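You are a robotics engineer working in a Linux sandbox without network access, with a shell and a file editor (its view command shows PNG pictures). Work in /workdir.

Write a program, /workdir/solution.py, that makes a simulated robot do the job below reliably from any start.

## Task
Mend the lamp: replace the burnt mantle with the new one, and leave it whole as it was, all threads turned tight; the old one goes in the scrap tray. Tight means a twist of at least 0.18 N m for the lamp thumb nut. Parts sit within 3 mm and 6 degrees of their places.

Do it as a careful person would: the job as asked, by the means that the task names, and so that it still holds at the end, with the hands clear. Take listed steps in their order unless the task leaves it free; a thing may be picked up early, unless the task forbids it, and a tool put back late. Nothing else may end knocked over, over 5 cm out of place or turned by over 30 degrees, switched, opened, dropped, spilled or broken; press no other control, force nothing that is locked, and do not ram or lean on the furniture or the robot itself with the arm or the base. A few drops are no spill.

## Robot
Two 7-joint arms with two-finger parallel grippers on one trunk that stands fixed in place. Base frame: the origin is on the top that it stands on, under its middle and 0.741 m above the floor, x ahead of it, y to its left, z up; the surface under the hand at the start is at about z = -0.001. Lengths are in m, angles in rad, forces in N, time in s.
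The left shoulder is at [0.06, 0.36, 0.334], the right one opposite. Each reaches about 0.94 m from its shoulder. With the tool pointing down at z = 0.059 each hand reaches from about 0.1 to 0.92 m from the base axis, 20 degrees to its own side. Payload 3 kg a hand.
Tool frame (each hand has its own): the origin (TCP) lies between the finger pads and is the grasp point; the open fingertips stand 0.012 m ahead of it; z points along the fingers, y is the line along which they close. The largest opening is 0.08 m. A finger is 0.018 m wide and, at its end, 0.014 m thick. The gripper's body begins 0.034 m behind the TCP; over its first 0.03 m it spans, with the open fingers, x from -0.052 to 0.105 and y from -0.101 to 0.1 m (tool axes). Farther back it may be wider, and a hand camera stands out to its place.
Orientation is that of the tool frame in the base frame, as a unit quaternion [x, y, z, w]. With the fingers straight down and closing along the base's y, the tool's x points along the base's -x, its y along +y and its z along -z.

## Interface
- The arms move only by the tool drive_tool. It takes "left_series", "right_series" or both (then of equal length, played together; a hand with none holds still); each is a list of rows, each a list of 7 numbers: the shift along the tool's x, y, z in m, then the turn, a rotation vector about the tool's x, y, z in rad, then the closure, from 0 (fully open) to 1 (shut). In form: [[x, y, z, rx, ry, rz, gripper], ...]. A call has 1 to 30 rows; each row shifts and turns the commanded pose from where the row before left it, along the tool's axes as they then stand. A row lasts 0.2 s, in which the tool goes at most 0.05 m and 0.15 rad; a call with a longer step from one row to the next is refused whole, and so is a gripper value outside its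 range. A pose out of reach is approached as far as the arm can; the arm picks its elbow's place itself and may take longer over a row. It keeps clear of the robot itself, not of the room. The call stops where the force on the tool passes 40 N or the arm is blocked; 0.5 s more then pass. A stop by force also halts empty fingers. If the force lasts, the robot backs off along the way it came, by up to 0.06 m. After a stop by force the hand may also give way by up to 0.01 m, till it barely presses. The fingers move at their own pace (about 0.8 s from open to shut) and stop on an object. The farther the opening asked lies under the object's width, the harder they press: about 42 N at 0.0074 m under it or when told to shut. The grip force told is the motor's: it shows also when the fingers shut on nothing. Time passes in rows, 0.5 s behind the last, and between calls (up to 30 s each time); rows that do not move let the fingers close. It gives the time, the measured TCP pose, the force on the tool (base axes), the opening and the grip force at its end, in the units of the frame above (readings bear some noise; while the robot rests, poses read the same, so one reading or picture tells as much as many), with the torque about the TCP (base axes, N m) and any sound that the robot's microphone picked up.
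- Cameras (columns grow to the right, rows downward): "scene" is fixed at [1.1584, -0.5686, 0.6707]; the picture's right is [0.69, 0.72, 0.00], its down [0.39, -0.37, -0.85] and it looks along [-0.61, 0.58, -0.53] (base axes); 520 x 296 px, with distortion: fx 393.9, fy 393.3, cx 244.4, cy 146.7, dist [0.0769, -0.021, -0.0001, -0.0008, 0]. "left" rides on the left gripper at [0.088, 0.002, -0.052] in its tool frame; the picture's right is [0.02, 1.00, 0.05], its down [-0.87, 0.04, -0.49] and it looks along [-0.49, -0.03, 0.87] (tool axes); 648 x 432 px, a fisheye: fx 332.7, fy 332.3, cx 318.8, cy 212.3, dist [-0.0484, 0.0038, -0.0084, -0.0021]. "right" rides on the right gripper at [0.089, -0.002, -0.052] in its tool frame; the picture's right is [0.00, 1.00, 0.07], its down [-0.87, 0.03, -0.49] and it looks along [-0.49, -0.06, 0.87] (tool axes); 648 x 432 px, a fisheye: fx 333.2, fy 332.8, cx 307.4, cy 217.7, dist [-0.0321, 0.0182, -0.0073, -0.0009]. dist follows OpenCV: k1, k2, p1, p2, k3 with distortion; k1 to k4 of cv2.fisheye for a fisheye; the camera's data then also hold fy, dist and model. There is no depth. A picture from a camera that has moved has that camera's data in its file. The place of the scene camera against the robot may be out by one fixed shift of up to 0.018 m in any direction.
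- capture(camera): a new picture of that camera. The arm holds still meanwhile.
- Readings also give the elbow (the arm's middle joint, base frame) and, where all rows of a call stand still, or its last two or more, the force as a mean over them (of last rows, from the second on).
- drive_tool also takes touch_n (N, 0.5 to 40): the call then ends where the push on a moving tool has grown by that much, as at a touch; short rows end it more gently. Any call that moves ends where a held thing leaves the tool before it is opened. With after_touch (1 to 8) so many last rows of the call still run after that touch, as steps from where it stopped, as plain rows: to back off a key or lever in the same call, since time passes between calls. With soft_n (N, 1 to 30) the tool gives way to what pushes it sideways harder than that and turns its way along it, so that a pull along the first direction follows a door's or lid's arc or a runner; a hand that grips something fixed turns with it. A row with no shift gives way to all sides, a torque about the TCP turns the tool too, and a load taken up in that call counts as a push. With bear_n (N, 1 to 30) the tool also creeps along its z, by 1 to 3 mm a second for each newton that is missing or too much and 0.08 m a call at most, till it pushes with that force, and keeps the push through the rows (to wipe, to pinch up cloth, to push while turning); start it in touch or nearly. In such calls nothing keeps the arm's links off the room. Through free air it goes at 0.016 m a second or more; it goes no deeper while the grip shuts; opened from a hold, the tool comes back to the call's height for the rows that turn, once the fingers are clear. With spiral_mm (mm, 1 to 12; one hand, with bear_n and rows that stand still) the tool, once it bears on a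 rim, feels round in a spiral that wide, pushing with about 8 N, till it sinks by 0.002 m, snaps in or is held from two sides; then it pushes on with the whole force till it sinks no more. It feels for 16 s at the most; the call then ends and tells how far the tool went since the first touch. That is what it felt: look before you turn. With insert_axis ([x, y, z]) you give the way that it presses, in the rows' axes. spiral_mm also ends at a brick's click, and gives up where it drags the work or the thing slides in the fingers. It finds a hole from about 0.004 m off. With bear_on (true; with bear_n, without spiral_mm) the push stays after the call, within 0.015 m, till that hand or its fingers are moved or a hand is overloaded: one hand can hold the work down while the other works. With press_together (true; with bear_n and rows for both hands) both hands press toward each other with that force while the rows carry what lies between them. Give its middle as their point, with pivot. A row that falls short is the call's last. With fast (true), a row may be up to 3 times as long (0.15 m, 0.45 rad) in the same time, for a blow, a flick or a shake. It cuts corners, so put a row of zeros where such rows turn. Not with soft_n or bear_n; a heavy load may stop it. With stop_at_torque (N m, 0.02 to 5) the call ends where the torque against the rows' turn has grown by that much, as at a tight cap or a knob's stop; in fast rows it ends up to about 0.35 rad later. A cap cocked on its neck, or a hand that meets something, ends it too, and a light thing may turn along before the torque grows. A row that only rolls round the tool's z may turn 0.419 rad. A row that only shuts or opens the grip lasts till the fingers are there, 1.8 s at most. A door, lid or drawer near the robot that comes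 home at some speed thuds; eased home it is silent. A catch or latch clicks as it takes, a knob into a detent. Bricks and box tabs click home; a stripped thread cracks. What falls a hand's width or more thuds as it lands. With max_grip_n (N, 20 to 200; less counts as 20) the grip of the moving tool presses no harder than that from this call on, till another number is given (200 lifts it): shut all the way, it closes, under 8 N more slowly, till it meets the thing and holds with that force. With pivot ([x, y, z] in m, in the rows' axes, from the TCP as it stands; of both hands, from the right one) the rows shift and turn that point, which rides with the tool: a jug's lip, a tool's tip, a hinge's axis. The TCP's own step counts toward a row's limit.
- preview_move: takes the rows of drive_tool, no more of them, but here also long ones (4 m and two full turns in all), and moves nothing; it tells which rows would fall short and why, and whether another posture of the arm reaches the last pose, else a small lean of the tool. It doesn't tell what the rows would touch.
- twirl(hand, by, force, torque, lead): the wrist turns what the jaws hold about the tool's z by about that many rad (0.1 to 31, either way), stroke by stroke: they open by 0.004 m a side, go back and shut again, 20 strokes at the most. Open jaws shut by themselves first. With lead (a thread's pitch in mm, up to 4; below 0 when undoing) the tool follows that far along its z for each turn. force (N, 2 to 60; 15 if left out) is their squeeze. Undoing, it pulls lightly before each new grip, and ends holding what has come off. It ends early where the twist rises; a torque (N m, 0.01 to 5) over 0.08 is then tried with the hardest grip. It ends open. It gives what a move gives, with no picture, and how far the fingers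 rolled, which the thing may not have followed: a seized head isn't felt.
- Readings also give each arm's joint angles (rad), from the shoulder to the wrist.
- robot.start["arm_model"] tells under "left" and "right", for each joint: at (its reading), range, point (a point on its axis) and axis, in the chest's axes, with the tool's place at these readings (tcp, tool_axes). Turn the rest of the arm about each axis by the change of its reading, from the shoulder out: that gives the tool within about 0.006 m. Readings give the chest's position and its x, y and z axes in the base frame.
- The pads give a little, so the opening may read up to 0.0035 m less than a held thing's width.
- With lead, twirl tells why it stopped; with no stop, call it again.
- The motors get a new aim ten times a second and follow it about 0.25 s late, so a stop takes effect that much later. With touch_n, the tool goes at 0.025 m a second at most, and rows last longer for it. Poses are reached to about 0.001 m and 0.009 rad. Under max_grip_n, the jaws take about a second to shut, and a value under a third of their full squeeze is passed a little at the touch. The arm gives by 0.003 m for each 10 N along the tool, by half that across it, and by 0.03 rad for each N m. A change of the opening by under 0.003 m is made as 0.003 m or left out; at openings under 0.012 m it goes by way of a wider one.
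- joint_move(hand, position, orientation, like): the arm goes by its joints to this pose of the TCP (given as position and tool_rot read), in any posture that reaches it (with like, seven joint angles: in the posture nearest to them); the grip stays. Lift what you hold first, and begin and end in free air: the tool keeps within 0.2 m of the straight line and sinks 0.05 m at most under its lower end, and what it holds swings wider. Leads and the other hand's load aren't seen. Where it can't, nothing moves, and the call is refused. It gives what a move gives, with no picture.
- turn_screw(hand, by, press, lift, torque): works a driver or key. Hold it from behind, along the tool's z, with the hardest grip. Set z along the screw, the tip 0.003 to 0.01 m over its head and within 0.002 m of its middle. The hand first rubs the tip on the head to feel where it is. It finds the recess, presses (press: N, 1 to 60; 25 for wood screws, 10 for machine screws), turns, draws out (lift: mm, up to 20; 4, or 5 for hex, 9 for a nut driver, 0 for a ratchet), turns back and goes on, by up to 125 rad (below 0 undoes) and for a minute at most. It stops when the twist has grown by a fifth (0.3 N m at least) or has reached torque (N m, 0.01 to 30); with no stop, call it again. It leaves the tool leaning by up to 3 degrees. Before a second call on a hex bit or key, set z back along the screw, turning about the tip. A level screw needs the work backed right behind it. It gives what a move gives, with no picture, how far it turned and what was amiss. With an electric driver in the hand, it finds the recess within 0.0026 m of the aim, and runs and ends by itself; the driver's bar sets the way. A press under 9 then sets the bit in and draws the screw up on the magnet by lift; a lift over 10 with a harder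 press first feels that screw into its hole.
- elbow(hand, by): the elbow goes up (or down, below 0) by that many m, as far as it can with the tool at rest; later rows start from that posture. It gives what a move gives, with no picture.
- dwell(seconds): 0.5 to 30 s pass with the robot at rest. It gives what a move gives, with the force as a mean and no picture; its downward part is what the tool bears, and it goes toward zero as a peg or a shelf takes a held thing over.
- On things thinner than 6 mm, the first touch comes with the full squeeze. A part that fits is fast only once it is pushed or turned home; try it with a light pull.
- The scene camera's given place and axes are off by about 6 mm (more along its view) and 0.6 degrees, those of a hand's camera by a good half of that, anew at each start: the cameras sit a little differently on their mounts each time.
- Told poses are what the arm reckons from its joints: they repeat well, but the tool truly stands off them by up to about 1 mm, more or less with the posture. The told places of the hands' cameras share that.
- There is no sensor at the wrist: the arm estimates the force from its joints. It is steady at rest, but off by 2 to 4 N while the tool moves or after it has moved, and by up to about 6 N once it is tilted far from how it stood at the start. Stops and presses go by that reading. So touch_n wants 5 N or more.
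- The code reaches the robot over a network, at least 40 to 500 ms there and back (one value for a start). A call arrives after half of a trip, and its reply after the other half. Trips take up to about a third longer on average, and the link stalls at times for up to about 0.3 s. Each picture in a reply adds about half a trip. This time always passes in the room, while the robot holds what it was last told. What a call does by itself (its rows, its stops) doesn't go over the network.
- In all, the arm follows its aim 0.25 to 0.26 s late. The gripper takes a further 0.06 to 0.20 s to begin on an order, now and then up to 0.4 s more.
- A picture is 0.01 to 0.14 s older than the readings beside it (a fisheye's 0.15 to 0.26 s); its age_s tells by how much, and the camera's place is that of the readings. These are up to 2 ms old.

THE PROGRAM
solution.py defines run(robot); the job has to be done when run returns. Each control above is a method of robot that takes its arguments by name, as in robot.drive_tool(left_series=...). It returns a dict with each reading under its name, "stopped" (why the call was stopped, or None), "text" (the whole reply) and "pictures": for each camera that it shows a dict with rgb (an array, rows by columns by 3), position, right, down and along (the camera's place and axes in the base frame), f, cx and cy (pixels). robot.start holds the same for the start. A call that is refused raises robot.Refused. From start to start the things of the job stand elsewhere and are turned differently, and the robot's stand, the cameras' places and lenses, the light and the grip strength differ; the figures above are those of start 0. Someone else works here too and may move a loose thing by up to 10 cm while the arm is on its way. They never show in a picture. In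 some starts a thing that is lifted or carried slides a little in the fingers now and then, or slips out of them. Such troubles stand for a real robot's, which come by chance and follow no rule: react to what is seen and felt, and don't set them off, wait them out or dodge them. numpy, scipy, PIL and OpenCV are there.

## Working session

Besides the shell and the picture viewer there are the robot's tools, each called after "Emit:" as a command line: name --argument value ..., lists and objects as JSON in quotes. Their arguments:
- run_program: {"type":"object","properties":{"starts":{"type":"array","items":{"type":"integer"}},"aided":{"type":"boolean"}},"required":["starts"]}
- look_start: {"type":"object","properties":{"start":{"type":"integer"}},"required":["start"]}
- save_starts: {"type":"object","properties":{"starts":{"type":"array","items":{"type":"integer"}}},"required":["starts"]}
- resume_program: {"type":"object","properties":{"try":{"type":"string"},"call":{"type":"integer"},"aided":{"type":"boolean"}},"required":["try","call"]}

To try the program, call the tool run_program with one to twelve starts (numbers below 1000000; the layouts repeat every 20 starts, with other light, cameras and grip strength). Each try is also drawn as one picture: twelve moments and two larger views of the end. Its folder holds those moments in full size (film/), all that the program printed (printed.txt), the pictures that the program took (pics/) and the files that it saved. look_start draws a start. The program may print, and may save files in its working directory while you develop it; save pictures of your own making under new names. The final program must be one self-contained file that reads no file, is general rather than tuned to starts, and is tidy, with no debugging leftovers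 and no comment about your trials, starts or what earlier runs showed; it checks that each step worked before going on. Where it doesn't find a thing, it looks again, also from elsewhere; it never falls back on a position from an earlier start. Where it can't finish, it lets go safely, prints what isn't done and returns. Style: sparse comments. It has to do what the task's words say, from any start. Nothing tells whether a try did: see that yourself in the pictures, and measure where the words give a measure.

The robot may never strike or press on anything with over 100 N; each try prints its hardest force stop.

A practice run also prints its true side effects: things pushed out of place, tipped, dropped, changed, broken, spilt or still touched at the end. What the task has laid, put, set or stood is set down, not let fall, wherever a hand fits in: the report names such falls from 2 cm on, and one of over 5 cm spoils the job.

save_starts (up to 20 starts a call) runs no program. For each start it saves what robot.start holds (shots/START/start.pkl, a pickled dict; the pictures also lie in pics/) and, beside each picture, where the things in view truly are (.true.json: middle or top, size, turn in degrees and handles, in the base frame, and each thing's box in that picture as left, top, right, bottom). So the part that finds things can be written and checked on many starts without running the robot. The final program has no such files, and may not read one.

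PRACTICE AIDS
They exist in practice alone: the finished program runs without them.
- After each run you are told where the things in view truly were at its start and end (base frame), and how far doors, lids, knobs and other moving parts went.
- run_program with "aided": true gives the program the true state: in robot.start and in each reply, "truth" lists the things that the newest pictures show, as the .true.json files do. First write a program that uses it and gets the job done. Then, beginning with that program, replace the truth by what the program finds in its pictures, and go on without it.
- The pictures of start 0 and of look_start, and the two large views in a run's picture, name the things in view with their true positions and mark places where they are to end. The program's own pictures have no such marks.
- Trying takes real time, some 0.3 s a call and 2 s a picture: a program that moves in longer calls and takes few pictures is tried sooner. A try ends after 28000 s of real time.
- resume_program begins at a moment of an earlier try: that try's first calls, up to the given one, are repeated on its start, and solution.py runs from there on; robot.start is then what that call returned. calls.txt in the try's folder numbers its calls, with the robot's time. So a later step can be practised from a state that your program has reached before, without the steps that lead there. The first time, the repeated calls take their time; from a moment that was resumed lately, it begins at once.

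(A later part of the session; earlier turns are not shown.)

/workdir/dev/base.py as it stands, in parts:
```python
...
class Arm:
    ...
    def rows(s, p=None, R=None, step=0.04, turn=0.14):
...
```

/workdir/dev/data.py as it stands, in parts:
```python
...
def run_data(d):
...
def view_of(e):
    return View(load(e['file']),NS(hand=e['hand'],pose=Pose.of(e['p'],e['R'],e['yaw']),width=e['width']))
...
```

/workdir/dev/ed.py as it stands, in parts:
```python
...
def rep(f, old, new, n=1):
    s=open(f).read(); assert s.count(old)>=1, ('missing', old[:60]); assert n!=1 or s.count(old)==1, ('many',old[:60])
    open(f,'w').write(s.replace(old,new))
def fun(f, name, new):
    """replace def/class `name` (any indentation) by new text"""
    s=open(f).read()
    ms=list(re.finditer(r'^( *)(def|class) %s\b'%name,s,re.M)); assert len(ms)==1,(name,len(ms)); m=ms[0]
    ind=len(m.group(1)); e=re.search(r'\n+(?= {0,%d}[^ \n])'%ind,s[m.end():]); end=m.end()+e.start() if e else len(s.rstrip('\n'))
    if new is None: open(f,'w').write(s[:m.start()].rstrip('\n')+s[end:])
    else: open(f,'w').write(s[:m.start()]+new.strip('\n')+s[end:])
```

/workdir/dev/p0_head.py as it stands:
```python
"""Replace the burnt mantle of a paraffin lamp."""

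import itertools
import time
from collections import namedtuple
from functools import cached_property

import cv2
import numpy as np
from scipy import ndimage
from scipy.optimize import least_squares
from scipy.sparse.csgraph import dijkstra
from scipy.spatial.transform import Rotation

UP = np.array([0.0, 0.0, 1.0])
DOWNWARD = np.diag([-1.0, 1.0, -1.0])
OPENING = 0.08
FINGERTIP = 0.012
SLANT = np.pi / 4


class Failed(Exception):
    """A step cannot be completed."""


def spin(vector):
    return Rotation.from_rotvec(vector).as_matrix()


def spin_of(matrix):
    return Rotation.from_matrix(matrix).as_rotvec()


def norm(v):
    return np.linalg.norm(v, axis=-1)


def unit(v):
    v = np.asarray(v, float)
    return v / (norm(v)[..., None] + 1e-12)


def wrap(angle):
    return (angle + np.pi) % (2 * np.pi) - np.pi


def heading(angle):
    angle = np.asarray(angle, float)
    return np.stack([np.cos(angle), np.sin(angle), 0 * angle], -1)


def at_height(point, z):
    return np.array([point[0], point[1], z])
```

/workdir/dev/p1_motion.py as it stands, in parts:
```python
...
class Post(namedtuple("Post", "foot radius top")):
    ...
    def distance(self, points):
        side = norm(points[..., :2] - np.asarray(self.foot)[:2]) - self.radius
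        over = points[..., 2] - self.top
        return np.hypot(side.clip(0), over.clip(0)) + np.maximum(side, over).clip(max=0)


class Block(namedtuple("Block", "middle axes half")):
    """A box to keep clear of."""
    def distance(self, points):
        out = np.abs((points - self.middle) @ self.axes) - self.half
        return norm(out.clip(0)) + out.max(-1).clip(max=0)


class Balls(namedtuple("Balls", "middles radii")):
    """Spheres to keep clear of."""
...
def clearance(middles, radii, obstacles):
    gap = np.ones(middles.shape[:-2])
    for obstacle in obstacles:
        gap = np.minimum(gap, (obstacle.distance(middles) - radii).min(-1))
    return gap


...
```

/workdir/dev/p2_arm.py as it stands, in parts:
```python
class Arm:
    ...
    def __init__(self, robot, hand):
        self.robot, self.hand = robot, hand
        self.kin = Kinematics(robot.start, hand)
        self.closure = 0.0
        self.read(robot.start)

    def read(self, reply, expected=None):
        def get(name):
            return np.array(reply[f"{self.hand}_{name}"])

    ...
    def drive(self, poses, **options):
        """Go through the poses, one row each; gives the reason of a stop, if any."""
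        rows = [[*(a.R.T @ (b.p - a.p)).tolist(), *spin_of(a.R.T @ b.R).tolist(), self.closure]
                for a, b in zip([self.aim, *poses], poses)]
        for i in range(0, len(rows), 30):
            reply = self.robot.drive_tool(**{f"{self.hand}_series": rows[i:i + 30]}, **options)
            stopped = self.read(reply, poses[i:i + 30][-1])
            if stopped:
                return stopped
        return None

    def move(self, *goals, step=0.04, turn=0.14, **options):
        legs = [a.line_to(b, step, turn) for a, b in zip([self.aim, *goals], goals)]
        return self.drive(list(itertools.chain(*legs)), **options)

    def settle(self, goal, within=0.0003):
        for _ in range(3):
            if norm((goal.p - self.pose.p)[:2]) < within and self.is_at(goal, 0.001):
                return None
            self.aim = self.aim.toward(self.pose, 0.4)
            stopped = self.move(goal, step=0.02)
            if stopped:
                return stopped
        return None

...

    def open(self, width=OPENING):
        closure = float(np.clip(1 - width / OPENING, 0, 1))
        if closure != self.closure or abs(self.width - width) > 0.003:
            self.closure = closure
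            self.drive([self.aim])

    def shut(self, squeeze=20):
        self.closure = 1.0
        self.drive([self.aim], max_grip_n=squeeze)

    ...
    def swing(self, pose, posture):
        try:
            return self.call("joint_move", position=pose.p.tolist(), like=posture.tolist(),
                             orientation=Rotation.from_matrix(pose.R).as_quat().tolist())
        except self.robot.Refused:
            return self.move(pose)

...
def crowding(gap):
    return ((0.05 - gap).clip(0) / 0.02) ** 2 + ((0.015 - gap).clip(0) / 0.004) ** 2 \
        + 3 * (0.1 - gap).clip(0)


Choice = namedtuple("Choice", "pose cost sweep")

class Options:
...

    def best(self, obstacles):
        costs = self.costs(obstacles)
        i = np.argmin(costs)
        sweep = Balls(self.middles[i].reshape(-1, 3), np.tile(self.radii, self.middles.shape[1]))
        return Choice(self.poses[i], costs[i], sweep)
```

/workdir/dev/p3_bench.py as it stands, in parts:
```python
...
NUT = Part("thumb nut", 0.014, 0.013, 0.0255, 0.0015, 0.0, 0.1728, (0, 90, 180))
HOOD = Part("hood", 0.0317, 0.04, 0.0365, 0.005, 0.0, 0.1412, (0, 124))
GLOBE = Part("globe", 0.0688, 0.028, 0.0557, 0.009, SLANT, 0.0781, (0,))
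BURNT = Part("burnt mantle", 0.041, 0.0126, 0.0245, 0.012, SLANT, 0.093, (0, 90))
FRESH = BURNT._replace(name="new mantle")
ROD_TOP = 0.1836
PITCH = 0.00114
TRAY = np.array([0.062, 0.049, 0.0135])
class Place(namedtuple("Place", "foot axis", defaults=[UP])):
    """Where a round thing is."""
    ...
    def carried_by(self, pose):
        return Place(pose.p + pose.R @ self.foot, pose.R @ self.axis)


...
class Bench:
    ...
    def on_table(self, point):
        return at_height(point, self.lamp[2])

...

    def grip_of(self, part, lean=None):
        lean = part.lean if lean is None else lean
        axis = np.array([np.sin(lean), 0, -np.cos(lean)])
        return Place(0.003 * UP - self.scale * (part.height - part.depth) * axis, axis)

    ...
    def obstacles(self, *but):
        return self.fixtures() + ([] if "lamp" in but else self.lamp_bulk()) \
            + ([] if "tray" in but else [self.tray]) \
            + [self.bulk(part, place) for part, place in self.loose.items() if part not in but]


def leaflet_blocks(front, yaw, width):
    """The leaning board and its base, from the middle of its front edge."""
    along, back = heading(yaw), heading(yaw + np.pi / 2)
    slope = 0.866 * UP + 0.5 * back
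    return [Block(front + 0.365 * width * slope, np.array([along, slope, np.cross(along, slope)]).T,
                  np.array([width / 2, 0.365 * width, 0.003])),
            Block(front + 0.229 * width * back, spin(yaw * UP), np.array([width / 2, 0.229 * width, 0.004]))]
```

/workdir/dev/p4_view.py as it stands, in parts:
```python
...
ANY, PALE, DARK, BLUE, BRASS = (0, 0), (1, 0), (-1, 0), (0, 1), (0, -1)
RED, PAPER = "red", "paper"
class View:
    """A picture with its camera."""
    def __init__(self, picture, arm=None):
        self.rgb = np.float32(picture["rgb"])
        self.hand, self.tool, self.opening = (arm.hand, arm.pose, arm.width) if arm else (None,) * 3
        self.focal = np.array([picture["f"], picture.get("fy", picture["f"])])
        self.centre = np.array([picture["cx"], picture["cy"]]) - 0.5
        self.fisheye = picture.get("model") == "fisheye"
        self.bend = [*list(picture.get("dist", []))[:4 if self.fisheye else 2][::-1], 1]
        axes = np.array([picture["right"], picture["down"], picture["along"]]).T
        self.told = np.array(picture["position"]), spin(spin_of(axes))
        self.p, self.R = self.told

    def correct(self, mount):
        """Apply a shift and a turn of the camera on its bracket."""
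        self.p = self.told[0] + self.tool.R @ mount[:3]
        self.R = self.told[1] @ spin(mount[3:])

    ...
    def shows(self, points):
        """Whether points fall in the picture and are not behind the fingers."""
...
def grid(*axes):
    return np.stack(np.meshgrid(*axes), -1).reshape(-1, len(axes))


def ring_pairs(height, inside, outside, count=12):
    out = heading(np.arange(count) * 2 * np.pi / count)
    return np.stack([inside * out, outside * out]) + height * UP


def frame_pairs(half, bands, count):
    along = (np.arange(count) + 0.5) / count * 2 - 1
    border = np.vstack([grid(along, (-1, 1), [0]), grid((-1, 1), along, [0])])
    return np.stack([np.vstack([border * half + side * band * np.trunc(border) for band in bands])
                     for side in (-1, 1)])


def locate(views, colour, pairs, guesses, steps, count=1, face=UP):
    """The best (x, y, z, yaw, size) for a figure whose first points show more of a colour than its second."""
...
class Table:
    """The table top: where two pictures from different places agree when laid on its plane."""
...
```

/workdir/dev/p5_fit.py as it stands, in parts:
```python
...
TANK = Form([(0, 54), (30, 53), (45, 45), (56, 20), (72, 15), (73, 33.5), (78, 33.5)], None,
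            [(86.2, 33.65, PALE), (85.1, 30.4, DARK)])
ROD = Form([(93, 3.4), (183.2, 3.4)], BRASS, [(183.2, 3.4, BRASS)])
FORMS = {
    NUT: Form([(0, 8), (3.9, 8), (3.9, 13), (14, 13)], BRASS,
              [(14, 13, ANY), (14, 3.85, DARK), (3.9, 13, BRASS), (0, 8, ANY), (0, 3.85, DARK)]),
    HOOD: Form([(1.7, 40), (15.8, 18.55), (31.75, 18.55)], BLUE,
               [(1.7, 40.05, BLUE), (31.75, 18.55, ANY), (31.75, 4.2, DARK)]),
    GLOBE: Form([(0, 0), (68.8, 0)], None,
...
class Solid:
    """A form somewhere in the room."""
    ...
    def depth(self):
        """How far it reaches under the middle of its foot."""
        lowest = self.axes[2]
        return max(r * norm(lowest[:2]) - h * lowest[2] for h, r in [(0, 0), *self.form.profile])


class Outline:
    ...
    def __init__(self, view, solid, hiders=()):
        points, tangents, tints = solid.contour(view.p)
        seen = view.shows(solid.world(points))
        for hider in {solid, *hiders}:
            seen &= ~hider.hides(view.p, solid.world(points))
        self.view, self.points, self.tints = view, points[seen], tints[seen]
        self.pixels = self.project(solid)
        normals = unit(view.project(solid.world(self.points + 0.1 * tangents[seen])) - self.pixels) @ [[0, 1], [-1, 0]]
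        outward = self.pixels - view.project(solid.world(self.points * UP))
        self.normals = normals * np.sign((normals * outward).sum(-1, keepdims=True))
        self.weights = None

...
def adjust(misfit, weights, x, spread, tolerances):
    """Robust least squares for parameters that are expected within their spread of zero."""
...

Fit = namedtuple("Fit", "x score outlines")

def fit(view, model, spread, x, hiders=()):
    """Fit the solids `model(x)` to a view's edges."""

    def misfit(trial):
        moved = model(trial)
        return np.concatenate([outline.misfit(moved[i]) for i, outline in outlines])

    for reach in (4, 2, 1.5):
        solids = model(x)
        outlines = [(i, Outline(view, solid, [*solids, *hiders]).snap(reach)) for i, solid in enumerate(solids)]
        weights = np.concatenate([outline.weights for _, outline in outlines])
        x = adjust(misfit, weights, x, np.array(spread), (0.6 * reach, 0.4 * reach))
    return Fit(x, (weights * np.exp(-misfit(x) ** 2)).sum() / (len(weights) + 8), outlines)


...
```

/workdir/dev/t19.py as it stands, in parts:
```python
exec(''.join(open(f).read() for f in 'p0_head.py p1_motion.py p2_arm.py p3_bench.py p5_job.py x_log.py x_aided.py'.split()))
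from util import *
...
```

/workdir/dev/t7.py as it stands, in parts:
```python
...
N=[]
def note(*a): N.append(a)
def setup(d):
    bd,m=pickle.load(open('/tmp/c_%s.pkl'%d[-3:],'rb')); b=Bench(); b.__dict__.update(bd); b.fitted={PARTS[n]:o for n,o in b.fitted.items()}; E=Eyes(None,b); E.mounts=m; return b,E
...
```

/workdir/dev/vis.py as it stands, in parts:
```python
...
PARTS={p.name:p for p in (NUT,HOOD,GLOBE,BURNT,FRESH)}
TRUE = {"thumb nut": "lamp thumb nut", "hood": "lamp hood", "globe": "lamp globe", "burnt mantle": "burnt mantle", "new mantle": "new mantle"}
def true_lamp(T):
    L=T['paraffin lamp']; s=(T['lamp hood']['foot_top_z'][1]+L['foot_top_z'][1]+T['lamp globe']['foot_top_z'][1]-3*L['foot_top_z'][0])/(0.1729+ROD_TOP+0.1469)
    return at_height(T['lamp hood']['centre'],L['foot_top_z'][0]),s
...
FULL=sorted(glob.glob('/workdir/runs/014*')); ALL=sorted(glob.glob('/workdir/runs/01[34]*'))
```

```bash
cd /workdir/dev && cat > /tmp/e.py <<'E'
from ed import *
rep('p0_head.py','''    """A step cannot be completed."""
''','''    """A step cannot be completed."""


class Lost(Exception):
    """The fingers do not have the part that they should hold."""
''')
rep('p0_head.py','from functools','from contextlib import suppress\nfrom functools')
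# arm
rep('p2_arm.py','''        self.closure = 0.0
''','''        self.closure = self.held_width = 0.0
''')
fun('p2_arm.py','call','''
    def call(self, control, expected=None, **arguments):
        stopped = self.read(control(**arguments), expected)
        if self.held_width and "left the tool" in (stopped or ""):
            self.shut()
        if self.width < self.held_width - 0.007:
            raise Lost
        return stopped
''')
rep('p2_arm.py','''            reply = self.robot.drive_tool(**{f"{self.hand}_series": rows[i:i + 30]}, **options)
            stopped = self.read(reply, poses[i:i + 30][-1])
''','''            series = {f"{self.hand}_series": rows[i:i + 30]}
            stopped = self.call(self.robot.drive_tool, poses[i:i + 30][-1], **series, **options)
''')
rep('p2_arm.py','''    def settle(self''','''    def go(self, *goals, step=0.015):
        if self.move(*goals, step=step) and self.move(goals[-1], step=step / 2):
            raise Failed("the hand is blocked")

    def settle(self''')
rep('p2_arm.py','''    def open(self, width=OPENING):
''','''    def open(self, width=OPENING):
        self.held_width = 0.0
''')
rep('p2_arm.py','''self.call("joint_move", position=pose.p.tolist(), like=posture.tolist(),
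                             orientation''','''self.call(self.robot.joint_move, hand=self.hand, position=pose.p.tolist(), like=posture.tolist(),
                             orientation''')
rep('p2_arm.py','"pose cost sweep"','"pose cost gap sweep"')
fun('p2_arm.py','best','''
    def best(self, obstacles):
        gaps = self.gaps(obstacles)
        costs = self.effort + crowding(gaps)
        i = np.argmin(costs)
        sweep = Balls(self.middles[i].reshape(-1, 3), np.tile(self.radii, self.middles.shape[1]))
        return Choice(self.poses[i], costs[i], gaps[i], sweep)
''')
# bench
rep('p3_bench.py','''    def grip_of(self''','''    def middle(self, part, place):
        return place.foot + self.scale * part.height / 2 * place.axis

    def is_aside(self, part):
        return part in self.loose

    def is_scrapped(self, part):
        return part in self.loose and self.tray.distance(self.on_table(self.middle(part, self.loose[part]))) < 1e-6

    def is_seated(self, part):
        return part in self.fitted and norm(self.fitted[part]) < 0.0028

    def grip_of(self''')
fun('p3_bench.py','grip_of','''
    def grip_of(self, part):
        axis = np.array([np.sin(part.lean), 0, -np.cos(part.lean)])
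        return Place(REACH_IN * UP - self.scale * (part.height - part.depth) * axis, axis)
''')
rep('p3_bench.py','ROD_TOP = 0.1836','REACH_IN = 0.003\nROD_TOP = 0.1836')
# view and fit
rep('p4_view.py','''        self.p, self.R = self.told
''','''        self.p, self.R = self.told
        self.load = []
''')
rep('p5_fit.py','{solid, *hiders}','{solid, *hiders, *view.load}')
rep('p5_fit.py','"x score outlines"','"x score scores outlines"')
rep('p5_fit.py','''    return Fit(x, (weights * np.exp(-misfit(x) ** 2)).sum() / (len(weights) + 8), outlines)''',
'''    solids = model(x)
    matched = np.array([outline.weights @ np.exp(-outline.misfit(solids[i]) ** 2) for i, outline in outlines])
    counts = np.array([len(outline.weights) for _, outline in outlines])
    return Fit(x, matched.sum() / (counts.sum() + 10), matched / (counts + 10), outlines)''')
E
PYTHONPATH=. python3 /tmp/e.py
cat > p6_eyes.py <<'E'


# ---------------------------------------------------------------- finding things

def lamp_solids(foot, scale, fitted):
    return [Solid(form, Place(foot), scale) for form in (TANK, ROD)] + [
        Solid(FORMS[part], Place(foot + scale * part.seat * UP + off), scale) for part, off in fitted.items()]


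def spots(middle, reach, step, yaws=(0,), size=1):
    around = np.arange(-reach, reach + step / 2, step)
    return grid(middle[0] + around, middle[1] + around, [middle[2]], yaws, [size])


class Eyes:
    """Keeps the bench up to date from pictures."""

    MIDDLE = np.array([0.5, 0.0, -0.004])
    LEVEL = np.eye(3)[:2]
    TANK_PAIRS = ring_pairs(0.04, 0.044, 0.066)
    # For each part its colour, how finely to look for it, and its figures standing and lying.
    FIGURES = {NUT: (BRASS, 0.006, [ring_pairs(0.01, 0.008, 0.021, 8)]),
               HOOD: (BLUE, 0.012, [ring_pairs(0.012, 0.022, 0.052)]),
               GLOBE: (PALE, 0.002, [np.hstack([ring_pairs(0.068, 0.0265, r, 8) for r in (0.021, 0.032)])]),
               BURNT: (DARK, 0.005, [ring_pairs(0.02, 0.006, 0.028, 8)]),
               FRESH: (PALE, 0.005, [ring_pairs(0.04, 0.0075, 0.018, 8), ring_pairs(0.015, 0.007, 0.028, 8)])}

    def __init__(self, robot, bench):
        self.robot, self.bench = robot, bench
        self.mounts = {"left": np.zeros(6), "right": np.zeros(6)}
        self.sightings = []
        self.calibration = np.zeros(23)

    def capture(self, arm=None):
        time.sleep(0.3)
        camera = arm.hand if arm else "scene"
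        view = View(self.robot.capture(camera=camera)["pictures"][camera], arm)
        if arm:
            view.correct(self.mounts[camera])
        return view

    def solid(self, part, place):
        return Solid(FORMS[part], place, self.bench.scale)

    def lamp_solids(self):
        return lamp_solids(self.bench.lamp, self.bench.scale, self.bench.fitted)

    # -- first sight

    def survey(self, scene, views):
        """Find everything in views of both hands by turns; gives the name of what is missing."""
        self.spot_lamp([scene, *views])
        if sum(self.sight_lamp(view, 0.02, (-0.05, 0, 0.05)) for view in views) < 2:
            return "lamp"
        self.calibrate()
        for view in views:
            view.correct(self.mounts[view.hand])
        self.bench.table = Table(zip(views[2:], views[4:]), self.bench.lamp[2])
        if not self.spot_leaflet([scene, *views]):
            return "leaflet"
        if not self.tray(views):
            return "scrap tray"
        return None if self.part(views, FRESH) else FRESH.name

    def spot_lamp(self, views):
        pairs = np.hstack([self.TANK_PAIRS, ring_pairs(0.147, 0.031, 0.05)])
        guesses = spots(self.MIDDLE, 0.5, 0.015, size=1.07)
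        _, found = locate(views, BLUE, pairs, guesses, (0.015, 0.015, 0, 0, 0.05), 3)[0]
        self.bench.lamp, self.bench.scale = found[:3], found[4] + 0.02
        self.calibration[:4] = *(found[:3] - self.MIDDLE), self.bench.scale - 1.07
        self.sightings = []

    def sight_lamp(self, view, reach=0.007, growths=(0,)):
        """Keep the outlines of the untouched lamp for the calibration."""
        bench = self.bench

        def model(x):
            return lamp_solids(bench.lamp + x[:3], bench.scale + x[3],
                               {**bench.fitted, NUT: bench.fitted[NUT] + x[4] * UP})

        fits = []
        for grown in growths:
            x = np.array([0, 0, -0.15 * grown, grown, 0])
            x[:3] += sweep(view, model(x), view.R.T[:2], reach)
            fits.append(fit(view, model, (0.01, 0.01, 0.01, 0.03, 0.002), x))
        best = max(fits, key=lambda found: found.score)
        note("   sight %.2f" % best.score, 1e3 * best.x)  # DEV
        if best.score > 0.3:
            self.sightings += best.outlines
        return best.score > 0.3

    def calibrate(self):
        """Fit the lamp's place and size together with how the cameras sit on the hands."""
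        bench = self.bench

        def misfit(x):
            bench.lamp, bench.scale = self.MIDDLE + x[:3], 1.07 + x[3]
            bench.fitted = {**dict(zip((BURNT, GLOBE, HOOD), x[4:10].reshape(3, 2) @ self.LEVEL)), NUT: x[10] * UP}
            self.mounts = {"left": x[11:17], "right": x[17:]}
            for view in {outline.view for _, outline in self.sightings}:
                view.correct(self.mounts[view.hand])
            solids = self.lamp_solids()
            return np.concatenate([outline.misfit(solids[i]) for i, outline in self.sightings])

        spread = np.array([1, 1, 0.006, 0.08] + [0.0005] * 6 + [0.0015] + ([0.003] * 3 + [0.004] * 3) * 2)
        weights = 0.15 * np.concatenate([outline.weights for _, outline in self.sightings])
        self.calibration = adjust(misfit, weights, self.calibration, spread, (50, 10, 3, 1, 0.6, 0.6))
        misfit(self.calibration)

    def spot_leaflet(self, views):
        lean = spin([np.pi / 3, 0, 0])

        def board(bands, count):
            return (frame_pairs(np.array([0.5, 0.365, 0]), bands, count) + [0, 0.365, 0]) @ lean.T

        guesses = spots(self.bench.on_table(self.MIDDLE), 0.55, 0.04, np.arange(24) * np.pi / 12, 0.425)
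        guesses = guesses[((guesses[:, :3] - self.bench.lamp) * heading(guesses[:, 3] + np.pi / 2)).sum(1) > 0]
        _, rough = locate(views, PAPER, board((0.015, 0.05, 0.12), 5), guesses,
                          (0.04, 0.04, 0, 0.26, 0), 4, lean[:, 2])[0]
        guesses = rough + grid(*[np.arange(-n, n + 1) for n in (4, 4, 0, 2, 3)]) * [0.008, 0.008, 0, 0.04, 0.01]
        score, found = locate(views, PAPER, board((0.005, 0.012, 0.025), 20), guesses,
                              (0.012, 0.012, 0, 0.06, 0.012), 1, lean[:, 2])[0]
        note("   leaflet %.2f" % score, found)  # DEV
        self.bench.leaflet = leaflet_blocks(found[:3], *found[3:])
        return score > 0.8

    # -- later looks

    def tray(self, views):
        bench = self.bench
        middle, reach = (bench.tray.middle, 0.16) if bench.tray else (self.MIDDLE, 0.52)
        guesses = spots(bench.on_table(middle), reach, 0.02, np.arange(4) * np.pi / 4)
        score, found = locate(views, RED, frame_pairs(TRAY, (0.004, 0.01, 0.02), 4) + 1.6 * TRAY[2] * UP,
                              guesses, (0.02, 0.02, 0, 0.6, 0), 3)[0]
        note("   tray %.2f" % score, found)  # DEV
        if score > 0.2 * len(views):
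            bench.tray = Block(found[:3] + TRAY[2] * UP, spin(found[3] * UP), TRAY)
        return score > 0.2 * len(views)

    def lamp_turn(self, views):
        """The direction of the red knob on the tank."""
        guesses = spots(self.bench.lamp, 0, 1, np.arange(0, 2 * np.pi, 0.1), self.bench.scale)
        return locate(views, RED, ring_pairs(0.062, 0.005, 0.013) + [0.037, 0, 0], guesses, (0, 0, 0, 0.1, 0))[0][1][3]

    def fit_lamp(self, view, foot):
        """Measure where the lamp stands, near `foot`, and how its topmost part sits."""
        bench = self.bench
        top = [None, *bench.fitted][-1]

        def model(x):
            fitted = {part: x[2:] if part is top else off for part, off in bench.fitted.items()}
            return lamp_solids(foot + x[:2] @ self.LEVEL, bench.scale, fitted)

        x = np.append([0, 0], bench.fitted.get(top, 0 * UP))
        x[:2] = sweep(view, model(x), self.LEVEL, 0.009)[:2]
        if top:
            *below, topmost = model(x)
            x[2:] += sweep(view, [topmost], UP[None], 0.012, below)
        play = 0.00003 if top is NUT else 0.0004
        found = fit(view, model, (0.005, 0.005, play, play, 0.005), x)
        note("   lamp %.2f" % found.score, found.scores, 1e3 * found.x)  # DEV
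        if found.score < 0.3:
            return None
        bench.lamp = foot + found.x[:2] @ self.LEVEL
        if top and found.scores[-1] > 0.3:
            bench.fitted[top] = found.x[2:]
        return found

    def lamp(self, view):
        found = self.fit_lamp(view, self.bench.lamp)
        if not found:
            guesses = spots(self.bench.lamp, 0.15, 0.015, size=self.bench.scale)
            for _, spot in locate([view], BLUE, self.TANK_PAIRS, guesses, (0.015, 0.015, 0, 0, 0), 4):
                found = found or self.fit_lamp(view, spot[:3])
        return found

    def resting(self, part, point, tilt):
        """The ways in which a part rests on the table at a tilt, with its middle over a point."""
        tilt = np.radians(tilt)
        for turn in np.arange(12 if np.sin(tilt) > 0.1 else 1) * np.pi / 6:
            place = Place(0 * UP, np.cos(tilt) * UP + np.sin(tilt) * heading(turn))
            foot = self.bench.on_table(point - self.bench.middle(part, place))
            yield Place(foot + self.solid(part, place).depth() * UP, place.axis)

    def likely_places(self, views, part):
        bench = self.bench
        middle, reach, points = self.MIDDLE, 0.5, []
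        if part in bench.loose:
            yield bench.loose[part]
            middle, reach = bench.middle(part, bench.loose[part]), 0.3
            points.append(middle)
        colour, step, figures = self.FIGURES[part]
        guesses = spots(bench.on_table(middle), reach, step, size=bench.scale)
        guesses = guesses[clearance(guesses[:, None, :3], 0, bench.obstacles("tray", *bench.loose)) > 0]
        for pairs in figures:
            points += [spot[:3] for _, spot in locate(views, colour, pairs, guesses, (step, step, 0, 0, 0), 5)]
        for tilt, point in itertools.product(part.tilts, points):
            yield from self.resting(part, point, tilt)

    def fit_loose(self, view, part, place):
        middle = self.bench.middle(part, place)

        def moved(x):
            turn = spin(x[3] * UP)
            return Place(middle + x[:3] + turn @ (place.foot - middle), turn @ place.axis)

        hiders = self.lamp_solids()
        x = np.append(sweep(view, [self.solid(part, place)], self.LEVEL, 0.012, hiders), 0)
        found = fit(view, lambda x: [self.solid(part, moved(x))], (0.01, 0.01, 0.001, 0.2), x, hiders)
        return Sight(found.score, moved(found.x))

    def part(self, views, part):
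        """Find a loose part where it was last, or else around there, standing or fallen."""
        best = Sight(0.45, None)
        for place in self.likely_places(views, part):
            sights = sorted((self.fit_loose(view, part, place) for view in views), key=lambda sight: sight.score)
            # Of several views two have to agree.
            best = max(best, sights[-2:][0], key=lambda sight: sight.score)
            if best.score > 0.62:
                break
        note("   part", part.name, "%.2f" % best.score, *(best.place or ()))  # DEV
        if best.place:
            self.bench.loose[part] = best.place
        return best.place

    def scrapped(self, view):
        """Find the burnt mantle as a dark spot in the tray, however it lies."""
        bench = self.bench
        guesses = spots(bench.on_table(bench.tray.middle), 0.08, 0.005, size=bench.scale)
        guesses = guesses[bench.tray.distance(guesses[:, :3] + TRAY[2] * UP) < -0.01]
        score, found = locate([view], DARK, self.FIGURES[BURNT][2][0], guesses, (0.002, 0.002, 0, 0, 0))[0]
        note("   scrapped %.2f" % score, found)  # DEV
        if score > 0.55:
            bench.loose[BURNT] = Place(found[:3])
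        return score > 0.55

    def held(self, view, part, grip):
        """How a part now sits in the fingers."""

        def slid(x):
            turn = spin([x[3], x[4], 0])
            return Place(turn @ grip.foot + x[:3], turn @ grip.axis)

        def model(x):
            return [self.solid(part, slid(x).carried_by(view.tool))]

        best = Sight(0.3, grip)
        for tipped in (0, 0.1, -0.1, 0.2, -0.2):
            x = np.array([0, 0, 0, 0, tipped], float)
            x[:3] = sweep(view, model(x), view.tool.R.T[::2], 0.01) @ view.tool.R
            found = fit(view, model, (0.003, 0.0005, 0.003, 0.002, 0.03), x)
            note("   held", part.name, "%.2f" % found.score, 1e3 * found.x[:3], np.degrees(found.x[3:]))  # DEV
            best = max(best, Sight(found.score, slid(found.x)), key=lambda sight: sight.score)
            if best.score > 0.55:
                break
        view.load = [self.solid(part, best.place.carried_by(view.tool))]
        return best.place
E
python3 - <<'E'
import sys; sys.path.insert(0,'.')
from ed import *
rep('p6_eyes.py','''def lamp_solids(foot, scale, fitted):
    return [Solid(form''','''Sight = namedtuple("Sight", "score place")


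def lamp_solids(foot, scale, fitted):
    return [Solid(form''')
E
cat > t9.py <<'E'
__name__='x'; exec(open('t7.py').read())
rng=np.random.default_rng(0)
for d in FULL[int(sys.argv[1])::2]:
    S,L=run_data(d); b,E=setup(d); T0=L[3]['all']; foot,s=true_lamp(T0); off=spin(-np.radians(T0['paraffin lamp']['yaw'])*UP)@(foot-T0['paraffin lamp']['centre']); out=''; t0=time.time(); tr=''
    for i,e in enumerate(L):
        if e['tag'] not in('put on','search','lifted','scrapped','over tray'): continue
        v=view_of(e); v.correct(E.mounts[v.hand]); T=e['all']; Lm=T['paraffin lamp']; b.lamp=b.on_table(Lm['centre']+spin(np.radians(Lm['yaw'])*UP)@off)
        b.fitted={PARTS[n]:np.zeros(3) for n in e['fitted']}
        if e['held']: E.held(v,PARTS[e['held']],Place(*e['grip']))
        if e['tag'] in('scrapped','over tray'):
            N.clear(); E.tray([v]); E.scrapped(v); tr+=' tray %s err %.0f scr %s'%(N[0][0][-4:],1e3*norm(b.tray.middle[:2]-T['scrap']['top'][:2]),N[1][0][-4:]); continue
        for p in (NUT,HOOD,GLOBE,FRESH):
            t=T[TRUE[p.name]]
            if p.name in e['fitted'] or e['held']==p.name or not v.shows(np.array([t['centre']]))[0]: continue
            b.loose={p:Place(b.on_table(t['centre'])+0.09*heading(rng.uniform(0,7)))}; N.clear(); pl=E.part([v],p)
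            err=1e3*norm((b.middle(p,pl)-t['centre'])[:2]) if pl else -1
            out+=' %d%s:%s%s'%(i,p.name[0],N[-1][2][2:] if pl else '--','' if 0<=err<8 and abs(np.degrees(np.arccos(pl.axis[2]))-t['tilt'])<20 else '(%.0f,%.0f)'%(err,pl.axis[2]) if pl else '')
    print(d[-3:],out,tr,'%.0fs'%(time.time()-t0),flush=True)
E
(python3 t9.py 0 & python3 t9.py 1; wait) | sort
```

```text
111  19n:51 23n:71 27t:66 27n:-- 31h:78 31n:72 38t:68 38g:70 43h:74  tray 0.55 err 1 scr 0.67 tray 0.65 err 2 scr 0.97 17s
112  18n:68 22t:-- 26n:70 30h:64 30n:66 37t:68 37h:64 37g:65 42h:64 47t:69 51t:64 52t:73  tray 0.58 err 1 scr 0.63 tray 0.60 err 4 scr 0.96 10s
113  20n:70 24n:76 28t:65 28h:70 28n:76 32h:62 32n:73 43t:66 43g:49 44t:65 44h:68 44g:--  tray 0.46 err 2 scr 0.79 tray 0.51 err 2 scr 0.71 6s
114  26t:64 26h:68 26n:75 30g:57 37h:61 37g:60 47t:64  tray 0.53 err 3 scr 0.74 tray 0.58 err 3 scr 0.92 7s
115  38t:54 38g:-- 48t:69  tray 0.53 err 1 scr 0.66 tray 0.64 err 4 scr 0.82 5s
116  27h:-- 27n:71 31h:73 31g:51 38h:71 38g:58 43h:73 48t:69  tray 0.59 err 11 scr 0.67 tray 0.66 err 2 scr 0.94 8s
117  21n:56 25t:67 25n:76 29t:-- 33t:65 33h:70 33n:67 40g:59 45t:63 45h:67 50t:70  tray 0.60 err 1 scr 0.55 tray 0.72 err 3 scr 0.90 15s
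118  29t:69 29h:74 29n:67 33t:68 33h:73 33n:63 40g:69 45t:71 45h:70  tray 0.50 err 0 scr 0.64 tray 0.56 err 3 scr 0.71 3s
120  25n:71 29t:60 29h:69 29n:72 33n:65 40g:62 50t:68  tray 0.54 err 4 scr 0.64 tray 0.58 err 3 scr 0.82 7s
127  25t:74 29n:64 33t:65 33h:67 40g:67 46t:65 46h:69 51t:74  tray 0.56 err 1 scr 0.65 tray 0.60 err 3 scr 0.94 4s
130  19n:-- 23t:62 23n:69 27t:61 31t:62 31g:51 31n:75 38t:67 38g:52 43t:63  tray 0.53 err 2 scr 0.59 tray 0.58 err 1 scr 0.75 19s
139  20n:65 21t:71(1,1) 21n:53 22t:57(2,1) 22n:67  12s
```

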